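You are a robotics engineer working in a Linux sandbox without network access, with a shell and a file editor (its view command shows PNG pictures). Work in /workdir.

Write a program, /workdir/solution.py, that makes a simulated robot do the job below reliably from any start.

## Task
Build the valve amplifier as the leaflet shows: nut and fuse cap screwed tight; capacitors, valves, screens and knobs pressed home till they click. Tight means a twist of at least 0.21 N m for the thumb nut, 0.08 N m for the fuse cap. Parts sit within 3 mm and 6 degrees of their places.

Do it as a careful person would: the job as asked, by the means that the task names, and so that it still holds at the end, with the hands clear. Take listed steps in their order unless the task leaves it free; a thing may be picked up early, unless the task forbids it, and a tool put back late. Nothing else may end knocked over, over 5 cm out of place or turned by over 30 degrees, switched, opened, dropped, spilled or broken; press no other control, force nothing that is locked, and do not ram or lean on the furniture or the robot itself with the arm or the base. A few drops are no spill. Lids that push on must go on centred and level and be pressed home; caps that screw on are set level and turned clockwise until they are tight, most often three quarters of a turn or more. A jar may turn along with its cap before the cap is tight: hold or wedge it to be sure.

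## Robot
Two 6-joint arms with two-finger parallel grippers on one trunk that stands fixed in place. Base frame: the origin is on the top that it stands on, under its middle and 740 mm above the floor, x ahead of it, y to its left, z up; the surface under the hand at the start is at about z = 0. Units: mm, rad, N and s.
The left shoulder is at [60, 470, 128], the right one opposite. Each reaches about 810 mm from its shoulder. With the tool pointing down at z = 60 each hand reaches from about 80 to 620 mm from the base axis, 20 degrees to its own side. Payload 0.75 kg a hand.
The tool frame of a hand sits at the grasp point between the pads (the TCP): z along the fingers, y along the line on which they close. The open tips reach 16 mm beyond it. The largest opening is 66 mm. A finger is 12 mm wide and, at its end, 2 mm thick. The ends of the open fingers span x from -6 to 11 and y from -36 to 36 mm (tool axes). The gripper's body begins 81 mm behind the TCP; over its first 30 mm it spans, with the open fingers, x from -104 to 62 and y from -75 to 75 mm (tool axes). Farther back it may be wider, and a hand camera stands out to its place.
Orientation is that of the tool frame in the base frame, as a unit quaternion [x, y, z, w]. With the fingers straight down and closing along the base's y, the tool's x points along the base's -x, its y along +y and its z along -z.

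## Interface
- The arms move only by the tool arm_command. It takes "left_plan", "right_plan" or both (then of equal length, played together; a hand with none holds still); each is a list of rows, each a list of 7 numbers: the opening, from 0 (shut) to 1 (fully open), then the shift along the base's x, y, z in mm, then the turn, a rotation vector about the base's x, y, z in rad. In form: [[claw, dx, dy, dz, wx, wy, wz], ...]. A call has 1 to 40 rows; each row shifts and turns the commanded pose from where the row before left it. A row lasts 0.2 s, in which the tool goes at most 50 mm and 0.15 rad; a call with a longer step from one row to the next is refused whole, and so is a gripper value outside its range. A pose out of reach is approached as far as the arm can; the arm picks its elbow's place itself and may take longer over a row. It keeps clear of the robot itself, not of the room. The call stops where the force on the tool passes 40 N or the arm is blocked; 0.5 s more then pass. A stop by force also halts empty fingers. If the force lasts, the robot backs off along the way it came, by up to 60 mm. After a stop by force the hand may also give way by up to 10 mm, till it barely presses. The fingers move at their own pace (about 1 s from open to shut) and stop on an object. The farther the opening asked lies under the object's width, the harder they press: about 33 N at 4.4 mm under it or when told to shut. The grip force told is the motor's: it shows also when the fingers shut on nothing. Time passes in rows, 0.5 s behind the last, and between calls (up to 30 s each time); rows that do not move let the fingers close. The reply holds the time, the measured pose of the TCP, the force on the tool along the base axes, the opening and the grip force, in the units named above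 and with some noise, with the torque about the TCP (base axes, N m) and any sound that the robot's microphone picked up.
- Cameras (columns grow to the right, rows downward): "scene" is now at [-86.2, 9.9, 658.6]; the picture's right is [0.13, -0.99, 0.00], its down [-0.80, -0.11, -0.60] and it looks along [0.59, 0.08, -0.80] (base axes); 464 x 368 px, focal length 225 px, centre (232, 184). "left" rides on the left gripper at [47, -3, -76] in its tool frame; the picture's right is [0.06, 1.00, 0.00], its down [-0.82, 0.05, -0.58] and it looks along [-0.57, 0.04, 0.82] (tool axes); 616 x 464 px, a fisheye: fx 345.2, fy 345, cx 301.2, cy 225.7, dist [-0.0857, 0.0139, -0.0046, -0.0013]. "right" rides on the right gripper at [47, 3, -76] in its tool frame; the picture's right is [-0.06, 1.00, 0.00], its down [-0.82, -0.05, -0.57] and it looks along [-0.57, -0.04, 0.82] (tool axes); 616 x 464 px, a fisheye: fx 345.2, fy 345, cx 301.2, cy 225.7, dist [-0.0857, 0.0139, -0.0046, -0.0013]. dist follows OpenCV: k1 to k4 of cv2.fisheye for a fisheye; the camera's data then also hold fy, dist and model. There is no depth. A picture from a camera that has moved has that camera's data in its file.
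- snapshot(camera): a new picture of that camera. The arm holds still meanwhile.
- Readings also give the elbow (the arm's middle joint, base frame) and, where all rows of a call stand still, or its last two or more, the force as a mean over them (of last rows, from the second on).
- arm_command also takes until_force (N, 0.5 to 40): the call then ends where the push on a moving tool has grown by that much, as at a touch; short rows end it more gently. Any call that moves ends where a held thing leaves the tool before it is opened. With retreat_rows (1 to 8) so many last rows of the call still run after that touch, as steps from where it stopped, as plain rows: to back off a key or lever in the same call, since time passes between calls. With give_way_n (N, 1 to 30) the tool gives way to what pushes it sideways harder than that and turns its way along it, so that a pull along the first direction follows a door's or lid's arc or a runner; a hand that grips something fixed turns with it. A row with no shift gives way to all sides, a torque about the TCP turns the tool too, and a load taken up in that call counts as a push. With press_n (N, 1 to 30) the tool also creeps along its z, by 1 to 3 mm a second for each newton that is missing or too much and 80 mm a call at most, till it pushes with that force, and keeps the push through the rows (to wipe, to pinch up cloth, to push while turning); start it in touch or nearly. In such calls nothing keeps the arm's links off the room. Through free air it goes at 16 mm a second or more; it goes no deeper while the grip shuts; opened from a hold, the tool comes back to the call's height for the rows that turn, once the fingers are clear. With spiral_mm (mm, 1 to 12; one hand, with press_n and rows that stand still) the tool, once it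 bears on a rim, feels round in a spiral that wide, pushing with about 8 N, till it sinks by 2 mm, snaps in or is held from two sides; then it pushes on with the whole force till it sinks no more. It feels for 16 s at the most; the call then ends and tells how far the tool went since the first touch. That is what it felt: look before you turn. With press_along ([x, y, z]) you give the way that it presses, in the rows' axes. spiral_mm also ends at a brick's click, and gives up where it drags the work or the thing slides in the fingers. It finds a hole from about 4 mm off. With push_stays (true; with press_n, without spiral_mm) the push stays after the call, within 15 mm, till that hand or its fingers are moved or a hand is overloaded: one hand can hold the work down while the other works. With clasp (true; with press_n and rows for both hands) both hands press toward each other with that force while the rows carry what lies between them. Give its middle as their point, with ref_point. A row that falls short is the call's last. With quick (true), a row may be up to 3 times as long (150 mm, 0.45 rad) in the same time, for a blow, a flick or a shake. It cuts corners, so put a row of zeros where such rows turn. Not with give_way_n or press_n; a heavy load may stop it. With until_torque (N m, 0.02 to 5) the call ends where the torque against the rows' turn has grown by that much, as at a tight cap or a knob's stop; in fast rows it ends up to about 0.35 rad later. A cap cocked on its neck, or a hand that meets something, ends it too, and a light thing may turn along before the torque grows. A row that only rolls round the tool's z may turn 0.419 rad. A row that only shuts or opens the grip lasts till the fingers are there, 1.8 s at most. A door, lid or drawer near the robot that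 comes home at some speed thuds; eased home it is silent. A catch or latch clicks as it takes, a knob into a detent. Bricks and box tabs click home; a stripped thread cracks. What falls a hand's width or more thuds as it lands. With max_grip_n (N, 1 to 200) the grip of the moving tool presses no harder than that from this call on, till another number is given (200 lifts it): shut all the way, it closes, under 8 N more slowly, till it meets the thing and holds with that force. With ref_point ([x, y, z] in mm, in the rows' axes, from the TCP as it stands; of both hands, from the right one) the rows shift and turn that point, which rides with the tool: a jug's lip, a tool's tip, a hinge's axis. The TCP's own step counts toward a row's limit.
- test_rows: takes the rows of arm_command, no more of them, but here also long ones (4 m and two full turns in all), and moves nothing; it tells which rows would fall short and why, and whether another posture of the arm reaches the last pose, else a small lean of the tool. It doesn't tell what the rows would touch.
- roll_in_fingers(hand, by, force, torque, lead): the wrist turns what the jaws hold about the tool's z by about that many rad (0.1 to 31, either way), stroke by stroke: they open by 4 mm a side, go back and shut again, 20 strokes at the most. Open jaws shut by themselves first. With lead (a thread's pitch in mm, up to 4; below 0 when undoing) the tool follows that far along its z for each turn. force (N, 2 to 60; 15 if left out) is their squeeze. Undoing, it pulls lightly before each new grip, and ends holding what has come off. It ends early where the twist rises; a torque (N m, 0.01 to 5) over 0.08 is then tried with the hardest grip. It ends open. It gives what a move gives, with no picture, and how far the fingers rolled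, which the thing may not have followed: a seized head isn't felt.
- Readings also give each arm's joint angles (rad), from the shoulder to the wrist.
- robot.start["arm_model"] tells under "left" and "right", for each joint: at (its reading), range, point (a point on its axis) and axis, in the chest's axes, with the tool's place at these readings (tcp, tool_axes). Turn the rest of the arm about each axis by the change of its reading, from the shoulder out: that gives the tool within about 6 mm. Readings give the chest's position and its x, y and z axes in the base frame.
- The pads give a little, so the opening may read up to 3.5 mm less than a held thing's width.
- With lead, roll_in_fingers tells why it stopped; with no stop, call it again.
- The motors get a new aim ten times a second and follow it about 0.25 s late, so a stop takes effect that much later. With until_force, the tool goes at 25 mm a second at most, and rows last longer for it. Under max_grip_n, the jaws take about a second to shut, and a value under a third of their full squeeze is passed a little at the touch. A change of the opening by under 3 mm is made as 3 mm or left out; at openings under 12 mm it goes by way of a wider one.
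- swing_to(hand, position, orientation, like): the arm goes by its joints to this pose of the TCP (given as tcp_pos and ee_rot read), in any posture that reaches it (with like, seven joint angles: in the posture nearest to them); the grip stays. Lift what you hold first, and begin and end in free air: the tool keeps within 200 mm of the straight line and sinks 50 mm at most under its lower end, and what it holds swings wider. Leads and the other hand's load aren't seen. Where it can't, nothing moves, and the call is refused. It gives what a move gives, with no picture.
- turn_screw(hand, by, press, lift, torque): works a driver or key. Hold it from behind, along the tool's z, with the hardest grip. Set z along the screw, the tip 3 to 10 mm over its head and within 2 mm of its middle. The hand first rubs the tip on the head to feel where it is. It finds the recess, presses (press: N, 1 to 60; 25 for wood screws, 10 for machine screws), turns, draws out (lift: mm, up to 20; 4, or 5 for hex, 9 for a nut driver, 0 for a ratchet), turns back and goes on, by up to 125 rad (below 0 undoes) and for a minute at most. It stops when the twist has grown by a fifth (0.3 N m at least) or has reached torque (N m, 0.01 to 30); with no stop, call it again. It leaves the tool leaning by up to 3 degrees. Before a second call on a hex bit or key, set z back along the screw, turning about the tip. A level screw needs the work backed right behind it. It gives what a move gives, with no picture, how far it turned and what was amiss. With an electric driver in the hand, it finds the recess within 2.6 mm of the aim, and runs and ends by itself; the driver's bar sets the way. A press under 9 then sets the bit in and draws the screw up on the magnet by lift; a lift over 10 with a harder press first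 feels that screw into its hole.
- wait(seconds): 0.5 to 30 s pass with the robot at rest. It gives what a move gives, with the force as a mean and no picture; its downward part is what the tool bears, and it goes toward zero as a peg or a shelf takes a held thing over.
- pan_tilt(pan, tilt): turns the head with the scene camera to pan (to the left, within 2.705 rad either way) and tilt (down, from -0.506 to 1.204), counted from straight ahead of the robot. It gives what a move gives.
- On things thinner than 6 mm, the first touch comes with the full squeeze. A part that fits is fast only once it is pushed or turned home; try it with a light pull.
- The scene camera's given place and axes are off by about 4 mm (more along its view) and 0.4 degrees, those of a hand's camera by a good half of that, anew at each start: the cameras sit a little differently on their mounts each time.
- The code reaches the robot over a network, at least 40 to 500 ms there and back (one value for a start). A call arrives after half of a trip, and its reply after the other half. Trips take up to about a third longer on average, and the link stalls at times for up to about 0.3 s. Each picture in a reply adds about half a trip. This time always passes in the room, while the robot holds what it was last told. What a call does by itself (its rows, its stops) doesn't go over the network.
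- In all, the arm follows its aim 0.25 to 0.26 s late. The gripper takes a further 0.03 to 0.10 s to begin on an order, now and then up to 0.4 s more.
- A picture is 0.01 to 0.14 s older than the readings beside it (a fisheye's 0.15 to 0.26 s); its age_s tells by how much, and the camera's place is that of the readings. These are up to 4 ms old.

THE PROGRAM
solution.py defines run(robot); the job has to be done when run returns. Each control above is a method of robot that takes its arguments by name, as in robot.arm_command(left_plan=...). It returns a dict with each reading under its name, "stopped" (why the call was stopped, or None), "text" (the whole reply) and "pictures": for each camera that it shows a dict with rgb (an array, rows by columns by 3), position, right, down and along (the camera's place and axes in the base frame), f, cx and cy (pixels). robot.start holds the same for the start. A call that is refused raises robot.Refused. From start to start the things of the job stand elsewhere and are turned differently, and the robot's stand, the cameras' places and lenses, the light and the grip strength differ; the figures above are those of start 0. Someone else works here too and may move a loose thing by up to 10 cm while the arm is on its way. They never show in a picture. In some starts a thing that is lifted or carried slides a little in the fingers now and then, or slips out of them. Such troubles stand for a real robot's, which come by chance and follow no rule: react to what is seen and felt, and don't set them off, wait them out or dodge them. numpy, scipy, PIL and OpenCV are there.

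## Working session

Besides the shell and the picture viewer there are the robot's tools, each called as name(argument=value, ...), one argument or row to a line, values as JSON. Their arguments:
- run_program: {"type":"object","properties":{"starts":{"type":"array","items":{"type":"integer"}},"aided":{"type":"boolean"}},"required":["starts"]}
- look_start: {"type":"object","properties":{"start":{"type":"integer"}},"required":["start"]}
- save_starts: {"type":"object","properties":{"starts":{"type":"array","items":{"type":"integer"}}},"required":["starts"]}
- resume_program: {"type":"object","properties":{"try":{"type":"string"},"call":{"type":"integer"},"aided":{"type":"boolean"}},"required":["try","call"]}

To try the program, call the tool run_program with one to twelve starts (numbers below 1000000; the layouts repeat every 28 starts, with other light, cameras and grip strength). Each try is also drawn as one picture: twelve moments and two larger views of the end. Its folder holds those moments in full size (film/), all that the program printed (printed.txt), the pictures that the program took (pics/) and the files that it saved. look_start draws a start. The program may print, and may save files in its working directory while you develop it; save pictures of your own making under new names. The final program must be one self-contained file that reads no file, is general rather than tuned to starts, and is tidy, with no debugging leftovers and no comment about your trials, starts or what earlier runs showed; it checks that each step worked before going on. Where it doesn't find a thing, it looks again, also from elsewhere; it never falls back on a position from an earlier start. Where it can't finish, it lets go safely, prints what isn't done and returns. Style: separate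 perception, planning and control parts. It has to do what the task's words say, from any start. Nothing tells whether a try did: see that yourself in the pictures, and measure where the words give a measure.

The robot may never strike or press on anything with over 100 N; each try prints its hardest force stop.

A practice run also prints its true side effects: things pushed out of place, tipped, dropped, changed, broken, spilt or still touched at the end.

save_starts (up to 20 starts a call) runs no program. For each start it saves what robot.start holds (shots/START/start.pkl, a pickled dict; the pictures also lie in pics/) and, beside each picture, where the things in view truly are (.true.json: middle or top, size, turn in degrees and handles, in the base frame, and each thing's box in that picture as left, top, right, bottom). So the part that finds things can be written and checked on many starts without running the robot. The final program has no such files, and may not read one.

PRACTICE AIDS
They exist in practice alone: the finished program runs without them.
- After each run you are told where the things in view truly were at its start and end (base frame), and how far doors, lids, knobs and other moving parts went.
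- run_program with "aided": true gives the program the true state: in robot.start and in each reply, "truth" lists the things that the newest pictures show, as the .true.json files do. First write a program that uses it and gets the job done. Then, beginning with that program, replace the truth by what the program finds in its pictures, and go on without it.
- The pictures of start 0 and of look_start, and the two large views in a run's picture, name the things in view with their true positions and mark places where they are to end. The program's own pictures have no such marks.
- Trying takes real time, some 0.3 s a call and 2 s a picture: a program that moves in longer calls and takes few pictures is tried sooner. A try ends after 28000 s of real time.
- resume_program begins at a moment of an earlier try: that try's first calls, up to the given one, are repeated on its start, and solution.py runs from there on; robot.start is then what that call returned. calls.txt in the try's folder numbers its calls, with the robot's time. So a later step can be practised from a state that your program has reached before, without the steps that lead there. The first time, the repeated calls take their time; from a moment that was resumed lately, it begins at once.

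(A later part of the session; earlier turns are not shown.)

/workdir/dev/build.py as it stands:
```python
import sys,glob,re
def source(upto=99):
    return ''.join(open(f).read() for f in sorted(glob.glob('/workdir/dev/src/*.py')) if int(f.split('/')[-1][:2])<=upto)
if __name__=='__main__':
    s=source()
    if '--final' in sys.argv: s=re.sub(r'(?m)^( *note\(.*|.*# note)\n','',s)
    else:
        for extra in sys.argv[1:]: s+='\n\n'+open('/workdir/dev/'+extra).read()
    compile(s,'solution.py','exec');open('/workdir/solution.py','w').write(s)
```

```bash
cd /workdir/dev; python3 build.py --final; wc /workdir/solution.py; awk '{l=length($0); if(l>120)a++; if(l>125)b++; if(l>130)c++; if(l>140)d++} END{print a,b,c,d}' /workdir/solution.py; python3 -m pyflakes /workdir/solution.py 2>&1 | head; which ruff flake8 pylint black; cat src/22_chassis.py
```

```text
  2487  15200 127483 /workdir/solution.py
67 37 18 2
python3.13: No module named pyflakes


# =====================================================================================================
# Perception: the chassis, which is also the target that the arms are calibrated on
# =====================================================================================================

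class ChassisMarks:
    """The chassis's outline, pad, rings and dial dots as short edge pieces, in the chassis frame."""

    BORDER, RING_EDGE, THIN_RING, DOT = range(4)

    def __init__(self):
        rows = []
        hx, hy = DECK_HALF[0] - 0.6, DECK_HALF[1] - 0.6
        for s in (-1, 1):
            rows += [([x, s * hy, DECK], [0, s, 0], self.BORDER, "edge") for x in np.arange(-156, 157, 6.0)]
            rows += [([s * hx, y, DECK], [s, 0, 0], self.BORDER, "edge") for y in np.arange(-96, 97, 6.0)]
        for n in (heading(a) for a in np.arange(24) * math.pi / 12):
            rows.append((np.r_[BOLT, DECK] + PAD_RADIUS * n, -n, self.BORDER, "BOLT"))
            for name, (x, y, inner, outer) in VALVE_RINGS.items():
                rows.append((np.array([x, y, RIM_TOP]) + inner * n, n, self.RING_EDGE, name))
                rows.append((np.array([x, y, RIM_TOP]) + outer * n, -n, self.RING_EDGE, name))
            for name, (x, y, radius) in CLIP_RINGS.items():
                rows.append((np.array([x, y, RIM_TOP]) + radius * n, n, self.THIN_RING, name))
        for x, y in DIALS.values():
            for angle in np.radians(np.linspace(-45, 225, 11)):
                place = np.array([x, y, DECK]) + DIAL_RADIUS * heading(angle)
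                rows += [(place, n, self.DOT, "dial") for n in ([1, 0, 0], [0, 1, 0])]
        self.points, self.normals = (np.array([row[i] for row in rows], float) for i in (0, 1))
        self.kinds, self.owners = (np.array([row[i] for row in rows]) for i in (2, 3))


MARKS = ChassisMarks()


def chassis_likeness(picture, blur):
    """A function that scores many camera poses (chassis frame) by how well the chassis would fit the picture."""
    free = 1 - picture.blocked.astype(np.float32)
    blue = cv2.GaussianBlur(np.clip(blueness(picture) * 5, -1, 1) * free, (0, 0), blur)
    light = np.log(picture.smooth.mean(-1))
    size = 2 * int(5 * blur) + 3
    spots = np.clip(light - cv2.medianBlur(np.uint8(light * 40), size) / 40, 0, 0.6).astype(np.float32)
    spots *= free * (cv2.blur(blue, (size, size)) > 0.2)
    spots = cv2.GaussianBlur(spots, (0, 0), blur) - cv2.GaussianBlur(spots, (0, 0), 4 * blur)
    edge, rings = np.flatnonzero(MARKS.owners == "edge")[::3], np.flatnonzero(np.isin(MARKS.kinds, (1, 2)))[::5]
    points = np.r_[MARKS.points[edge] - 5 * MARKS.normals[edge], MARKS.points[edge] + 5 * MARKS.normals[edge],
                   MARKS.points[rings]]

    def score(rots, eyes):
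        pixels = picture.pixels((points[None] - eyes[:, None]) @ rots)
        sides = sample(blue, pixels[:, :2 * len(edge)])
        return (sides[:, :len(edge)].sum(1) - sides[:, len(edge):].sum(1)
                + 10 * sample(spots, pixels[:, 2 * len(edge):]).sum(1))
    return score


def find_chassis(picture):
    """The chassis frame from a picture of the whole table, or None."""
    likeness = chassis_likeness(picture, 1.0)

    def score(guesses):
        back = Rotation.from_rotvec(-guesses[:, 2:] * UP).as_matrix()
        eyes = picture.eye - np.c_[guesses[:, :2], np.zeros(len(guesses))]
        return likeness(back @ picture.place[:3, :3], np.einsum("nij,nj->ni", back, eyes))

    grid = np.stack(np.meshgrid(np.arange(60, 620, 4.0), np.arange(-450, 550, 4.0), [DECK], indexing="ij"), -1)[:, :, 0]
    blue = (sample(blueness(picture), picture.project(grid), -1) > 0.12).astype(np.float32)
    middle = grid[np.unravel_index(cv2.GaussianBlur(blue, (0, 0), 20).argmax(), blue.shape)][:2]
    random = np.random.default_rng(0)
    guesses = np.c_[middle + random.normal(size=(6000, 2)) * 22, random.uniform(0, math.pi, 6000)]
    first, _ = climb(score, guesses, np.array([8, 8, 0.06]))
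    results = [climb(score, (first + [0, 0, half])[None], np.array([3, 3, 0.02])) for half in (0, math.pi)]
    (x, y, yaw), value = max(results, key=lambda result: result[1])
    return pose(rotation(UP * yaw), [x, y, 0]) if value > 45 else None


def search_chassis(picture, camera):
    """The camera's pose in the chassis frame from a guess that may be many degrees off."""
    likeness = chassis_likeness(picture, 3.0)

    def score(guesses):
        return likeness(Rotation.from_rotvec(guesses[:, :3]).as_matrix() @ camera[:3, :3],
                        camera[:3, 3] + guesses[:, 3:] * camera[:3, 2])

    spread = np.array([0.08, 0.08, 0.08, 8.0])
    best, _ = climb(score, np.random.default_rng(0).normal(size=(3000, 4)) * spread, 0.4 * spread)
    return nudged(camera, np.r_[best[3] * camera[:3, 2], best[:3]])


def slide_chassis(picture, camera, doubt):
    """The camera's pose in the chassis frame, if the chassis may have slid by about so many mm since the guess."""
    likeness = chassis_likeness(picture, 3.0)

    def moved(guesses):
        rots = Rotation.from_rotvec(guesses[:, 2:] * UP).as_matrix()
        return rots @ camera[:3, :3], camera[:3, 3] + guesses * [1, 1, 0]

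    guesses = np.random.default_rng(0).normal(size=(250 * doubt, 3)) * [doubt, doubt, 0.09]
    best, _ = climb(lambda guesses: likeness(*moved(guesses)), guesses, np.array([1.0, 1.0, 0.006]) * math.sqrt(doubt))
    return pose(*(value[0] for value in moved(best[None])))


def track_chassis(picture, camera, blocked, hidden, spread):
    """Refines the camera's pose in the chassis frame on the chassis's edges.

    Returns the pose, its information matrix and the share of the marks in view that fit it.
    """
    keep = ~np.isin(MARKS.owners, list(hidden))
    points, normals, kinds = MARKS.points[keep], MARKS.normals[keep], MARKS.kinds[keep]
    blue, light = blueness(picture), picture.smooth.mean(-1)
    step, information, fitting, expected = np.zeros(6), np.zeros((6, 6)), 0, 0
    for reach in (8, 5, 3, 2):
        place = nudged(camera, step)
        pixels = picture.project(points, place)
        towards = picture.project(points + 0.1 * normals, place) - pixels
        scan = Scan(pixels, picture.project(points + 0.1 * np.cross(normals, UP), place) - pixels, towards, reach, blocked)
        facing = (unit(place[:3, 3] - points) * normals).sum(1)
        usable = scan.free.all(1) & (np.linalg.norm(towards, axis=1) > 0.05) & ((kinds != MARKS.RING_EDGE) | (facing > -0.03))
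        if usable.sum() < 25:
            return camera, information, 0.0
        level = np.median(sample(light, pixels[usable]))
        response = np.select([kinds[:, None] == MARKS.BORDER, kinds[:, None] == MARKS.RING_EDGE],
                             [-3 * scan.rise(blue, 0.5), scan.rise(light, 0.5) / level], scan.ridge(light) / level)
        found, good = scan.peaks(response, 0.1)
        good &= usable

        def misses(x):
            return ((picture.project(points[good], nudged(camera, x)) - found[good]) * scan.across[good]).sum(1)

        if good.sum() < 20:
            return camera, information, 0.0
        step, information = robust_fit(misses, step, spread, max(0.5, reach / 4), 3)
        fitting, expected = (np.abs(misses(step)) < 0.8).sum(), usable.sum()
    return nudged(camera, step), information, fitting / expected


class Calibration:
    """The arms' joint errors and the chassis's place, fitted to every sighting of the chassis so far."""

    PER_ARM = 22
    SPREAD = np.array([0.06] * 6 + [0.006] * 4 + [0.008] * 6 + [1.0] * 3 + [0.003] * 3)
    USUAL = np.array([1.0, 0.3, 1.3, 0.0, 1.5, 0.0])
    UNMODELLED = np.array([0.5] * 3 + [0.0022] * 3)

    def __init__(self):
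        self.arms = {side: Kinematics(side) for side in SIDES}
        self.mounts = {side: pose(rotation(np.radians(turn)), place) for side, (turn, place) in CAMERA_MOUNTS.items()}
        self.errors = {side: np.zeros(self.PER_ARM) for side in SIDES}
        self.chassis_guesses, self.chassis_places, self.sightings = [], [], []
        self.covariance = None

    @property
    def chassis(self):
        return self.chassis_frame(self.chassis_places[-1])

    @staticmethod
    def chassis_frame(place):
        return pose(rotation(UP * place[2]), [place[0], place[1], 0])

    def new_chassis_place(self, frame):
        place = np.array([frame[0, 3], frame[1, 3], math.atan2(frame[1, 0], frame[0, 0])])
        self.chassis_guesses.append(place)
        self.chassis_places.append(place.copy())

    def error_terms(self, side, q):
        """How each fitted number turns the joints at this posture: zero offsets, sag, scale."""
        torques = self.arms[side].weight_torques(*self.arms[side].chain(q))
        return np.c_[np.eye(6), np.diag(torques)[:, 1:5], np.diag(q - self.USUAL)]

    def true_joints(self, side, read):
        return read + self.error_terms(side, read) @ self.errors[side][:16]

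    def read_joints(self, side, true):
        read = true
        for _ in range(2):
            read = read + true - self.true_joints(side, read)
        return read

    def mount(self, side):
        return nudged(self.mounts[side], self.errors[side][16:] * [0, 0, 0, 1, 1, 1])

    def tool(self, side, read):
        return self.arms[side].forward(self.true_joints(side, read))

    def add(self, side, read, camera, information):
        """Takes in one sighting: the camera's pose in the chassis frame at these joint readings."""
        noise = np.linalg.inv(0.25 * information + 1e-6 * np.eye(6)) + np.diag(self.UNMODELLED ** 2)
        self.sightings.append((side, read, self.error_terms(side, read), camera, np.linalg.inv(noise),
                               len(self.chassis_places) - 1))
        for _ in range(3 if len(self.sightings) < 12 else 1):
            self.refit()

    def camera_slopes(self, side, read, terms):
        """The camera's fitted pose, and how it shifts and turns with each of that arm's numbers."""
        tool, points, axes = self.arms[side].chain(read + terms @ self.errors[side][:16])
        camera = tool @ nudged(self.mounts[side], self.errors[side][16:])
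        joints = np.r_[np.cross(axes, camera[:3, 3] - points).T, axes.T] @ terms
        return camera, np.c_[joints, np.kron(np.eye(2), tool[:3, :3])]

    def worth(self, side, read):
        """How much a sighting at this posture would tell."""
        slopes = self.camera_slopes(side, read, self.error_terms(side, read))[1] / self.UNMODELLED[:, None]
        own = slice(self.PER_ARM * SIDES.index(side), self.PER_ARM * (SIDES.index(side) + 1))
        return np.linalg.slogdet(np.eye(6) + slopes @ self.covariance[own, own] @ slopes.T / 2)[1]

    def refit(self):
        n = self.PER_ARM
        spread = np.r_[self.SPREAD, self.SPREAD, np.tile([8.0, 8.0, 0.03], len(self.chassis_places))]
        normal = np.diag(spread ** -2.0)
        pull = -normal @ np.r_[self.errors["left"], self.errors["right"],
                               (np.array(self.chassis_places) - self.chassis_guesses).ravel()]
        for side, read, terms, seen, weight, epoch in self.sightings:
            slopes, first, column = np.zeros((6, len(spread))), n * SIDES.index(side), 2 * n + 3 * epoch
            camera, slopes[:, first:first + n] = self.camera_slopes(side, read, terms)
            chassis = self.chassis_frame(self.chassis_places[epoch])
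            slopes[0, column] = slopes[1, column + 1] = -1
            slopes[:, column + 2] = -np.r_[np.cross(UP, camera[:3, 3] - chassis[:3, 3]), UP]
            slopes = np.kron(np.eye(2), chassis[:3, :3].T) @ slopes
            miss = step_between(inverse(chassis) @ camera, seen)
            trust = 1.0 if len(self.sightings) < 8 else 1 / (1 + miss @ weight @ miss / 40)
            normal += trust * slopes.T @ weight @ slopes
            pull += trust * slopes.T @ weight @ miss
        self.covariance = np.linalg.inv(normal)
        change = self.covariance @ pull
        for i, side in enumerate(SIDES):
            self.errors[side] += change[n * i:n * i + n]
        for i, place in enumerate(self.chassis_places):
            place += change[2 * n + 3 * i:2 * n + 3 * i + 3]which: no ruff in (/usr/local/sbin:/usr/local/bin:/usr/sbin:/usr/bin:/sbin:/bin)
which: no flake8 in (/usr/local/sbin:/usr/local/bin:/usr/sbin:/usr/bin:/sbin:/bin)
which: no pylint in (/usr/local/sbin:/usr/local/bin:/usr/sbin:/usr/bin:/sbin:/bin)
which: no black in (/usr/local/sbin:/usr/local/bin:/usr/sbin:/usr/bin:/sbin:/bin)
```

```bash
cd /workdir/dev; cat > lint.py <<'EOF'
import ast,re,collections
s=open('/workdir/solution.py').read();T=ast.parse(s)
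words=collections.Counter(re.findall(r'\w+',s))
for n in ast.walk(T):
    if isinstance(n,ast.FunctionDef):
        st={x.id for x in ast.walk(n) if isinstance(x,ast.Name) and isinstance(x.ctx,ast.Store)}|{a.arg for a in n.args.args}
        ld={x.id for x in ast.walk(n) if isinstance(x,ast.Name) and isinstance(x.ctx,ast.Load)}
        u=st-ld-{'_','self','cls'}
        if u: print('unused',n.name,n.lineno,u)
    if isinstance(n,(ast.FunctionDef,ast.ClassDef)) and words[n.name]<2: print('never called',n.name)
    if isinstance(n,ast.Name) and n.id.isupper() and words[n.id]<2: print('constant',n.id)
    if isinstance(n,ast.Attribute) and isinstance(n.ctx,ast.Store) and words[n.attr]<2: print('attr',n.attr)
    if isinstance(n,ast.alias) and words[n.asname or n.name]<2: print('import',n.name)
for i,l in enumerate(s.split('\n')):
    if len(l)>120: print(i+1,len(l),l.strip()[:175])
EOF
python3 lint.py
```

```text
unused fit_held 1166 {'sharpness'}
never called run
unused refit 756 {'place'}
unused regrip 2363 {'sharpness'}
36 124 (PLAIN, WARM, WOOD, BLUE, GREEN, GREENISH, RED, REDDISH, ORANGE, YELLOW, BRASS, BAND, GREY, DARK, SHADE, LIT, SMOKY, SILVER,
45 121 Its sharp edges are the outlines of its walls (from, to, radius), of its rims (height, radius) and of a valve's dome.
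66 128 ((0, 16, base, colour), (2, 5, base + 0.05, BAND if colour == SMOKY else PLAIN), (16, height - 9, plate, SMOKY),
70 138 ((0, 5, base, PLAIN), (5, 16, base, {GREEN: GREENISH, RED: REDDISH, SMOKY: SHADE}[colour]), (16, dome - 4, radius, PLAIN),
75 127 return Kind(name, 19.5, 11.6, colour, STANDING, ((0, 14.5, 11.6, SHADE), (14.5, 19.5, 11.5, colour), (19, 19.6, 2.5, LIT)),
92 122 SCREEN = Kind("valve screen", 52, 14.5, GREY, LYING, ((0, 52, 14.5, METAL), (-0.1, 1, 12.5, DARK), (51, 52.1, 4.5, DARK)),
144 121 *(Seat("screen " + name, SCREEN, VALVE_RINGS[name], DECK + 46, RIM_TOP, DECK, PRESS) for name in ("V2", "V3", "V4")),
194 121 return self.middle + np.linspace(-1, 1, 5)[:, None] * self.axis * max(self.kind.height / 2 - self.kind.radius, 0)
203 122 return Part(self.kind, self.foot + self.axis * self.kind.height, -self.axis, self.fit, self.view, -self.way_round)
209 135 return [(*(self.foot + self.axis * (low + high) / 2), *self.axis, radius, (high - low) / 2) for low, high, radius, _ in pieces]
332 128 q2 = np.arctan2(np.hypot(x, y), z) - np.arccos((upper ** 2 + span ** 2 - self.FOREARM ** 2) / (2 * upper * span)) - bend
342 126 """How many rad the poses leave to spare from the limits, a straight wrist or elbow and the mast; below 0: too few."""
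344 131 spare = np.minimum(q - self.LOW - [0.17, 0.17, 0.46, 0.17, 2.18, 0.17], self.HIGH - q - [0.17, 0.1, 0.1, 0.17, 0.12, 0.17])
503 121 good = (best == inner) & (response[rows, best] > least) & self.free[rows, inner - 1] & self.free[rows, inner + 1]
537 121 shift, _ = robust_fit(lambda x: ((picture.project(points, nudged(mount, x)) - found) * scan.across).sum(1)[good],
666 123 scan = Scan(pixels, picture.project(points + 0.1 * np.cross(normals, UP), place) - pixels, towards, reach, blocked)
668 126 usable = scan.free.all(1) & (np.linalg.norm(towards, axis=1) > 0.05) & ((kinds != MARKS.RING_EDGE) | (facing > -0.03))
809 135 points = leaflet[:3, 3] + np.stack(np.meshgrid(ahead, aside[np.abs(aside) > LEAFLET_SIZE[0] / 2], [0], indexing="ij"), -1)[:, :, 0]
851 133 define(GREY, (-0.23 - warm) * 5, (light + 1.5 * np.minimum(warm + 0.55, 0) + 0.33) * 4, (0.08 - green) * 12, (green + 0.17) * 15)
856 132 define(SMOKY, (-0.2 - warm) * 6, (warm + 0.74) * 8, (0.1 - green) * 12, (green + 0.19) * 15, 1.1 - 2.5 * np.clip(light, 0, 0.6))
904 125 reach = radius * distance / math.sqrt(max(distance ** 2 - radius ** 2, 0.3 * distance ** 2)) * np.sqrt(index / count)
905 127 points = middle + (reach * np.cos(2.39996 * index))[:, None] * across + (reach * np.sin(2.39996 * index))[:, None] * up
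926 126 return float(inside + values[met >= MIRROR].sum() / (met >= 0).sum() - 1.5 * spill), float(self.free[met >= 0].mean())
965 124 contrast = np.log(sample(picture.smooth, picture.project(inner), 1) / sample(picture.smooth, picture.project(outer), 1))
1002 128 for state in ((STANDING, LYING) + (UPSIDE_DOWN,) * (kind not in EITHER_WAY_UP) if any_state else (kind.usually,))]
1006 124 if any(f.fit > 0.4 and cast(f.kind, f.foot[None], f.axis[None], picture.eye, ray, 2)[0, 0] >= 0 for f in finds):
1015 136 if find.fit > 0.15 and find.view > 0.6 and room.from_furniture(find.core * [1, 1, 0] + UP * 15).min() > kind.radius - 3:
1031 141 seen.way_round = way_round_by_ends(picture, seen) * (seen.fit > 0.2) if seen.kind in TUBES else 5 * seen.way_round * max(seen.fit, 0)
1065 134 if not any(c.kind is find.kind and c.state == find.state and np.linalg.norm(c.middle - find.middle) < 10 for c in candidates):
1116 134 points.append(radius * heading(math.atan2(eye[1], eye[0]) + side * math.acos(radius / np.hypot(*eye[:2]))) + UP * heights)
1128 138 hidden = np.any([(radii < radius - 0.3) & (low + 0.2 < heights) & (heights < high - 0.2) for low, high, radius in kind.walls], (0, 1))
1146 127 for blur, spread in ((2.0, np.linspace(0, 5, 2000)[:, None]), (1.0, np.ones((200, 1)) * np.minimum(2 * pixel / reach, 1))):
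1193 126 ((-4.5, 7.5), 1.3, 14.5, 1.5), ((-3.5, 7.5), 2.6, 8.0, 2.6), ((-3.0, 7.5), 4.3, 0.0, 4.0), ((-5.0, 8.0), 6.8, -10.0, 6.0),
1194 121 ((-7.0, 8.0), 10.5, -24.0, 8.5), ((-10.0, 9.0), 15.0, -40.0, 12.0), ((-15.0, 15.0), 18.0, -60.0, 15.0)) for x in xs])
1196 123 + [(50, 0, -83, 13), (33, 0, -86, 10), (-86, -10, -117, 26), (-86, 10, -117, 26), (-50, 0, -120, 22),
1213 131 return np.sqrt(np.maximum(sideways, 0) ** 2 + np.maximum(lengthways, 0) ** 2) + np.minimum(np.maximum(sideways, lengthways), 0)
1247 122 fittings = ([(*BOLT, 3, BOLT_TOP), (*FUSE_HOLDER, 7, HOLDER_TOP)] + [(*at, 3, SHAFT_TOP) for at in DIALS.values()]
1255 124 """Distances from the chassis's box, the wall and the leaflet: a leaning board on a base, propped up from behind."""
1258 124 before, over = z * math.sin(LEAFLET_LEAN) - x * math.cos(LEAFLET_LEAN), z - LEAFLET_SIZE[1] * math.cos(LEAFLET_LEAN)
1270 149 return np.concatenate([self.from_known(half, cylinders) for half in np.array_split(points.reshape(-1, 3), 2)]).reshape(points.shape[:-1])
1275 121 near = corner_distance(np.sqrt(np.maximum(squared, 0)) - cylinders[:, 6], np.abs(along) - cylinders[:, 7]).min(1)
1315 131 path = np.clip(path, np.minimum(arm.LOW + 0.1, np.minimum(start, end)), np.maximum(arm.HIGH - 0.1, np.maximum(start, end)))
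1391 135 return np.array([pose(turn, -turn @ spot) for turn in turns for spot in ((-15, 0, 95), (-45, 0, 90), (-75, 0, 75), (-20, 0, 140))])
1398 124 """A tool pose near the stance for a close look at a part, from another side than the tried eyes; None if there is none.
1408 133 costs = travel_time(arm.solve(stance), arm.solve(tools)) + 0.03 * np.maximum(np.linalg.norm(eyes - part.middle, axis=1) - 200, 0)
1421 123 costs = np.where(clear > 12, costs[best] + 0.3 * np.maximum(28 - clear, 0) + 0.4 * np.clip(6 - in_view, 0, 12), np.inf)
1429 124 # For each kind: the width that the fingers meet, the height of their tips in a grip from above, and that of a slanted grip.
1514 133 """Finds the safest chain of carries from where a part is to its seat, with stops on the table to change the grip or the hand."""
1519 122 """Grips (side, slant) that have failed are shunned, and the hand that has just looked at the part is favoured."""
1556 124 costs[usable] = (np.where(body > 1, 0.04 * np.maximum(22 - body, 0) ** 2 + 12 * np.maximum(7 - body, 0), np.inf)
1580 127 return ([Part(kind, spot + UP * kind.radius - axis * kind.height / 2, axis) for spot in spots[order] for axis in axes],
1762 130 return self.send(self.rows_through([self.aim, taut]) + self.rows_through([taut, end], pace) + self.still(rest), **options)
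1781 124 """Goes on down, in short steps, by what the arm has fallen short of a goal; tells whether it bears on something."""
1915 132 self.spots = spots[room.in_work_area(spots) & (np.abs(spots[:, 0] - 350) < 320) & (room.from_furniture(spots) > 12)]
1989 123 """Takes new pictures of the table around a place and books a part of this kind that they show, however it lies."""
2038 123 blocked = picture.behind([row for part in (*self.room.parts, *self.room.seated, held) for row in part.cylinders()])
2040 129 camera, information, share = track_chassis(picture, slide_chassis(picture, guess, doubt) if slid else guess, blocked,
2041 124 ["BOLT"] * bool(self.room.filled), np.array([2.0] * 3 + [0.008] * 3))
2113 129 self.grasp = self.held = nudged(held, np.r_[0, -held[1, 3], 0, turn_between(held[:3, 2], unit(held[:3, 2] * [1, 0, 1]))])
2189 123 """Sees in one picture how the part sits in the fingers and where the chassis is; tells whether it was made out."""
2207 123 """Lowers the part lightly onto its seat, at most to this depth; tells whether it has come to bear on something."""
2306 130 """Pushes straight down at a tool pose, harder and harder, till the part snaps in or the fingers slide; then eases off."""
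2331 129 """Presses with the part in the fingers as hard as they hold it, then if need be on its top; tells whether it clicked."""
2364 130 """Opens, rolls the wrist back and grips the part anew, centred on where the camera sees it; tells whether it is there."""
2415 128 """The part for a seat with its next carry: one that stands loose in a seat, or else the nearest that a hand gets at."""
2439 125 """Brings a part to a seat and tells whether it got fast there; after a trouble it starts over, with another grip."""
2465 126 """Fills one of these seats of one kind and tells which: a part that does not click in one is moved on to the next."""
```

```bash
cd /workdir/dev; ls; wc -l src/*; wc -l /workdir/solution.py; cat build.py; cat lint.py; python3 lint.py
```

```text
L7.pkl
P2.pkl
P3a.pkl
P3b.pkl
V0.pkl
V1.pkl
V2.pkl
an1.py
an2.py
an3.py
an4.py
an5.py
an6.py
an7.py
build.py
dbg.py
dbg_plain.py
e1.py
e2.py
e3.py
e4.py
e5.py
e6.py
e_cal.py
ed.py
exp1.py
exp2.py
exp_base.py
fing.pkl
fing.py
fit2.py
fitmodel.py
fuse_after.pkl
fuse_looks.pkl
kin0.py
lib.py
lint.py
mc0.txt
mc1.txt
mkres.py
mock.py
nv.sh
o0.txt
o1.txt
ov.py
postures.pkl
replay.pkl
room_0.pkl
room_1.pkl
room_10.pkl
room_11.pkl
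room_12.pkl
room_13.pkl
room_14.pkl
room_15.pkl
room_16.pkl
room_17.pkl
room_18.pkl
room_19.pkl
room_2.pkl
room_20.pkl
room_21.pkl
room_22.pkl
room_23.pkl
room_24.pkl
room_25.pkl
room_26.pkl
room_27.pkl
room_3.pkl
room_4.pkl
room_5.pkl
room_7.pkl
room_8.pkl
room_9.pkl
scene7.pkl
sfm.py
shots.py
show.sh
src
src_019
src_024
src_025
src_026
stock_008_start0.pkl
stock_008_start12.pkl
stock_008_start25.pkl
stock_009_start1.pkl
stock_009_start15.pkl
stock_009_start18.pkl
stock_009_start19.pkl
stock_009_start2.pkl
stock_009_start22.pkl
stock_009_start23.pkl
stock_009_start27.pkl
stock_009_start7.pkl
stock_009_start9.pkl
t1.py
t10.py
t100.py
t101.py
t102.py
t103.py
t104.py
t105.py
t106.py
t107.py
t108.py
t109.py
t11.py
t110.py
t111.py
t112.py
t113.py
t114.py
t115.py
t116.py
t117.py
t118.py
t119.py
t12.py
t13.py
t14.py
t15.py
t16.py
t17.py
t18.py
t19.py
t2.py
t20.py
t21.py
t22.py
t23.py
t24.py
t24_0.txt
t24_0n.txt
t24_1.txt
t24_1n.txt
t25.py
t26.py
t27.py
t28.py
t29.py
t3.py
t30.py
t31.py
t32.py
t33.py
t34.py
t35.py
t36.py
t37.py
t4.py
t40.py
t41.py
t42.py
t43.py
t44.py
t45.py
t46.py
t47.py
t48.py
t49.py
t5.py
t50.py
t51.py
t52.py
t53.py
t54.py
t55.py
t56.py
t57.py
t58.py
t59.py
t6.py
t60.py
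t61.py
t62.py
t63.py
t64.py
t65.py
t66.py
t67.py
t68.py
t69.py
t7.py
t70.py
t71.py
t72.py
t73.py
t74.py
t75.py
t76.py
t77.py
t78.py
t79.py
t8.py
t80.py
t81.py
t82.py
t83.py
t84.py
t85.py
t86.py
t87.py
t88.py
t89.py
t9.py
t90.py
t91.py
t92.py
t93.py
t94.py
t95.py
t96.py
t97.py
t98.py
t99.py
tones.pkl
tools.py
v1.py
    10 src/00_head.py
    24 src/05_kit.py
   175 src/06_parts.py
   147 src/10_geometry.py
   194 src/20_pictures.py
   228 src/22_chassis.py
    33 src/24_table.py
   278 src/26_parts.py
    98 src/27_edges.py
   237 src/30_room.py
   206 src/32_moves.py
   262 src/40_hand.py
   174 src/50_scout.py
   365 src/60_handling.py
    95 src/70_build.py
  2526 total
2487 /workdir/solution.py
import sys,glob,re
def source(upto=99):
    return ''.join(open(f).read() for f in sorted(glob.glob('/workdir/dev/src/*.py')) if int(f.split('/')[-1][:2])<=upto)
if __name__=='__main__':
    s=source()
    if '--final' in sys.argv: s=re.sub(r'(?m)^( *note\(.*|.*# note)\n','',s)
    else:
        for extra in sys.argv[1:]: s+='\n\n'+open('/workdir/dev/'+extra).read()
    compile(s,'solution.py','exec');open('/workdir/solution.py','w').write(s)
import ast,re,collections
s=open('/workdir/solution.py').read();T=ast.parse(s)
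words=collections.Counter(re.findall(r'\w+',s))
for n in ast.walk(T):
    if isinstance(n,ast.FunctionDef):
        st={x.id for x in ast.walk(n) if isinstance(x,ast.Name) and isinstance(x.ctx,ast.Store)}|{a.arg for a in n.args.args}
        ld={x.id for x in ast.walk(n) if isinstance(x,ast.Name) and isinstance(x.ctx,ast.Load)}
        u=st-ld-{'_','self','cls'}
        if u: print('unused',n.name,n.lineno,u)
    if isinstance(n,(ast.FunctionDef,ast.ClassDef)) and words[n.name]<2: print('never called',n.name)
    if isinstance(n,ast.Name) and n.id.isupper() and words[n.id]<2: print('constant',n.id)
    if isinstance(n,ast.Attribute) and isinstance(n.ctx,ast.Store) and words[n.attr]<2: print('attr',n.attr)
    if isinstance(n,ast.alias) and words[n.asname or n.name]<2: print('import',n.name)
for i,l in enumerate(s.split('\n')):
    if len(l)>120: print(i+1,len(l),l.strip()[:175])
unused fit_held 1166 {'sharpness'}
never called run
unused refit 756 {'place'}
unused regrip 2363 {'sharpness'}
36 124 (PLAIN, WARM, WOOD, BLUE, GREEN, GREENISH, RED, REDDISH, ORANGE, YELLOW, BRASS, BAND, GREY, DARK, SHADE, LIT, SMOKY, SILVER,
45 121 Its sharp edges are the outlines of its walls (from, to, radius), of its rims (height, radius) and of a valve's dome.
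66 128 ((0, 16, base, colour), (2, 5, base + 0.05, BAND if colour == SMOKY else PLAIN), (16, height - 9, plate, SMOKY),
70 138 ((0, 5, base, PLAIN), (5, 16, base, {GREEN: GREENISH, RED: REDDISH, SMOKY: SHADE}[colour]), (16, dome - 4, radius, PLAIN),
75 127 return Kind(name, 19.5, 11.6, colour, STANDING, ((0, 14.5, 11.6, SHADE), (14.5, 19.5, 11.5, colour), (19, 19.6, 2.5, LIT)),
92 122 SCREEN = Kind("valve screen", 52, 14.5, GREY, LYING, ((0, 52, 14.5, METAL), (-0.1, 1, 12.5, DARK), (51, 52.1, 4.5, DARK)),
144 121 *(Seat("screen " + name, SCREEN, VALVE_RINGS[name], DECK + 46, RIM_TOP, DECK, PRESS) for name in ("V2", "V3", "V4")),
194 121 return self.middle + np.linspace(-1, 1, 5)[:, None] * self.axis * max(self.kind.height / 2 - self.kind.radius, 0)
203 122 return Part(self.kind, self.foot + self.axis * self.kind.height, -self.axis, self.fit, self.view, -self.way_round)
209 135 return [(*(self.foot + self.axis * (low + high) / 2), *self.axis, radius, (high - low) / 2) for low, high, radius, _ in pieces]
332 128 q2 = np.arctan2(np.hypot(x, y), z) - np.arccos((upper ** 2 + span ** 2 - self.FOREARM ** 2) / (2 * upper * span)) - bend
342 126 """How many rad the poses leave to spare from the limits, a straight wrist or elbow and the mast; below 0: too few."""
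344 131 spare = np.minimum(q - self.LOW - [0.17, 0.17, 0.46, 0.17, 2.18, 0.17], self.HIGH - q - [0.17, 0.1, 0.1, 0.17, 0.12, 0.17])
503 121 good = (best == inner) & (response[rows, best] > least) & self.free[rows, inner - 1] & self.free[rows, inner + 1]
537 121 shift, _ = robust_fit(lambda x: ((picture.project(points, nudged(mount, x)) - found) * scan.across).sum(1)[good],
666 123 scan = Scan(pixels, picture.project(points + 0.1 * np.cross(normals, UP), place) - pixels, towards, reach, blocked)
668 126 usable = scan.free.all(1) & (np.linalg.norm(towards, axis=1) > 0.05) & ((kinds != MARKS.RING_EDGE) | (facing > -0.03))
809 135 points = leaflet[:3, 3] + np.stack(np.meshgrid(ahead, aside[np.abs(aside) > LEAFLET_SIZE[0] / 2], [0], indexing="ij"), -1)[:, :, 0]
851 133 define(GREY, (-0.23 - warm) * 5, (light + 1.5 * np.minimum(warm + 0.55, 0) + 0.33) * 4, (0.08 - green) * 12, (green + 0.17) * 15)
856 132 define(SMOKY, (-0.2 - warm) * 6, (warm + 0.74) * 8, (0.1 - green) * 12, (green + 0.19) * 15, 1.1 - 2.5 * np.clip(light, 0, 0.6))
904 125 reach = radius * distance / math.sqrt(max(distance ** 2 - radius ** 2, 0.3 * distance ** 2)) * np.sqrt(index / count)
905 127 points = middle + (reach * np.cos(2.39996 * index))[:, None] * across + (reach * np.sin(2.39996 * index))[:, None] * up
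926 126 return float(inside + values[met >= MIRROR].sum() / (met >= 0).sum() - 1.5 * spill), float(self.free[met >= 0].mean())
965 124 contrast = np.log(sample(picture.smooth, picture.project(inner), 1) / sample(picture.smooth, picture.project(outer), 1))
1002 128 for state in ((STANDING, LYING) + (UPSIDE_DOWN,) * (kind not in EITHER_WAY_UP) if any_state else (kind.usually,))]
1006 124 if any(f.fit > 0.4 and cast(f.kind, f.foot[None], f.axis[None], picture.eye, ray, 2)[0, 0] >= 0 for f in finds):
1015 136 if find.fit > 0.15 and find.view > 0.6 and room.from_furniture(find.core * [1, 1, 0] + UP * 15).min() > kind.radius - 3:
1031 141 seen.way_round = way_round_by_ends(picture, seen) * (seen.fit > 0.2) if seen.kind in TUBES else 5 * seen.way_round * max(seen.fit, 0)
1065 134 if not any(c.kind is find.kind and c.state == find.state and np.linalg.norm(c.middle - find.middle) < 10 for c in candidates):
1116 134 points.append(radius * heading(math.atan2(eye[1], eye[0]) + side * math.acos(radius / np.hypot(*eye[:2]))) + UP * heights)
1128 138 hidden = np.any([(radii < radius - 0.3) & (low + 0.2 < heights) & (heights < high - 0.2) for low, high, radius in kind.walls], (0, 1))
1146 127 for blur, spread in ((2.0, np.linspace(0, 5, 2000)[:, None]), (1.0, np.ones((200, 1)) * np.minimum(2 * pixel / reach, 1))):
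1193 126 ((-4.5, 7.5), 1.3, 14.5, 1.5), ((-3.5, 7.5), 2.6, 8.0, 2.6), ((-3.0, 7.5), 4.3, 0.0, 4.0), ((-5.0, 8.0), 6.8, -10.0, 6.0),
1194 121 ((-7.0, 8.0), 10.5, -24.0, 8.5), ((-10.0, 9.0), 15.0, -40.0, 12.0), ((-15.0, 15.0), 18.0, -60.0, 15.0)) for x in xs])
1196 123 + [(50, 0, -83, 13), (33, 0, -86, 10), (-86, -10, -117, 26), (-86, 10, -117, 26), (-50, 0, -120, 22),
1213 131 return np.sqrt(np.maximum(sideways, 0) ** 2 + np.maximum(lengthways, 0) ** 2) + np.minimum(np.maximum(sideways, lengthways), 0)
1247 122 fittings = ([(*BOLT, 3, BOLT_TOP), (*FUSE_HOLDER, 7, HOLDER_TOP)] + [(*at, 3, SHAFT_TOP) for at in DIALS.values()]
1255 124 """Distances from the chassis's box, the wall and the leaflet: a leaning board on a base, propped up from behind."""
1258 124 before, over = z * math.sin(LEAFLET_LEAN) - x * math.cos(LEAFLET_LEAN), z - LEAFLET_SIZE[1] * math.cos(LEAFLET_LEAN)
1270 149 return np.concatenate([self.from_known(half, cylinders) for half in np.array_split(points.reshape(-1, 3), 2)]).reshape(points.shape[:-1])
1275 121 near = corner_distance(np.sqrt(np.maximum(squared, 0)) - cylinders[:, 6], np.abs(along) - cylinders[:, 7]).min(1)
1315 131 path = np.clip(path, np.minimum(arm.LOW + 0.1, np.minimum(start, end)), np.maximum(arm.HIGH - 0.1, np.maximum(start, end)))
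1391 135 return np.array([pose(turn, -turn @ spot) for turn in turns for spot in ((-15, 0, 95), (-45, 0, 90), (-75, 0, 75), (-20, 0, 140))])
1398 124 """A tool pose near the stance for a close look at a part, from another side than the tried eyes; None if there is none.
1408 133 costs = travel_time(arm.solve(stance), arm.solve(tools)) + 0.03 * np.maximum(np.linalg.norm(eyes - part.middle, axis=1) - 200, 0)
1421 123 costs = np.where(clear > 12, costs[best] + 0.3 * np.maximum(28 - clear, 0) + 0.4 * np.clip(6 - in_view, 0, 12), np.inf)
1429 124 # For each kind: the width that the fingers meet, the height of their tips in a grip from above, and that of a slanted grip.
1514 133 """Finds the safest chain of carries from where a part is to its seat, with stops on the table to change the grip or the hand."""
1519 122 """Grips (side, slant) that have failed are shunned, and the hand that has just looked at the part is favoured."""
1556 124 costs[usable] = (np.where(body > 1, 0.04 * np.maximum(22 - body, 0) ** 2 + 12 * np.maximum(7 - body, 0), np.inf)
1580 127 return ([Part(kind, spot + UP * kind.radius - axis * kind.height / 2, axis) for spot in spots[order] for axis in axes],
1762 130 return self.send(self.rows_through([self.aim, taut]) + self.rows_through([taut, end], pace) + self.still(rest), **options)
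1781 124 """Goes on down, in short steps, by what the arm has fallen short of a goal; tells whether it bears on something."""
1915 132 self.spots = spots[room.in_work_area(spots) & (np.abs(spots[:, 0] - 350) < 320) & (room.from_furniture(spots) > 12)]
1989 123 """Takes new pictures of the table around a place and books a part of this kind that they show, however it lies."""
2038 123 blocked = picture.behind([row for part in (*self.room.parts, *self.room.seated, held) for row in part.cylinders()])
2040 129 camera, information, share = track_chassis(picture, slide_chassis(picture, guess, doubt) if slid else guess, blocked,
2041 124 ["BOLT"] * bool(self.room.filled), np.array([2.0] * 3 + [0.008] * 3))
2113 129 self.grasp = self.held = nudged(held, np.r_[0, -held[1, 3], 0, turn_between(held[:3, 2], unit(held[:3, 2] * [1, 0, 1]))])
2189 123 """Sees in one picture how the part sits in the fingers and where the chassis is; tells whether it was made out."""
2207 123 """Lowers the part lightly onto its seat, at most to this depth; tells whether it has come to bear on something."""
2306 130 """Pushes straight down at a tool pose, harder and harder, till the part snaps in or the fingers slide; then eases off."""
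2331 129 """Presses with the part in the fingers as hard as they hold it, then if need be on its top; tells whether it clicked."""
2364 130 """Opens, rolls the wrist back and grips the part anew, centred on where the camera sees it; tells whether it is there."""
2415 128 """The part for a seat with its next carry: one that stands loose in a seat, or else the nearest that a hand gets at."""
2439 125 """Brings a part to a seat and tells whether it got fast there; after a trouble it starts over, with another grip."""
2465 126 """Fills one of these seats of one kind and tells which: a part that does not click in one is moved on to the next."""
```

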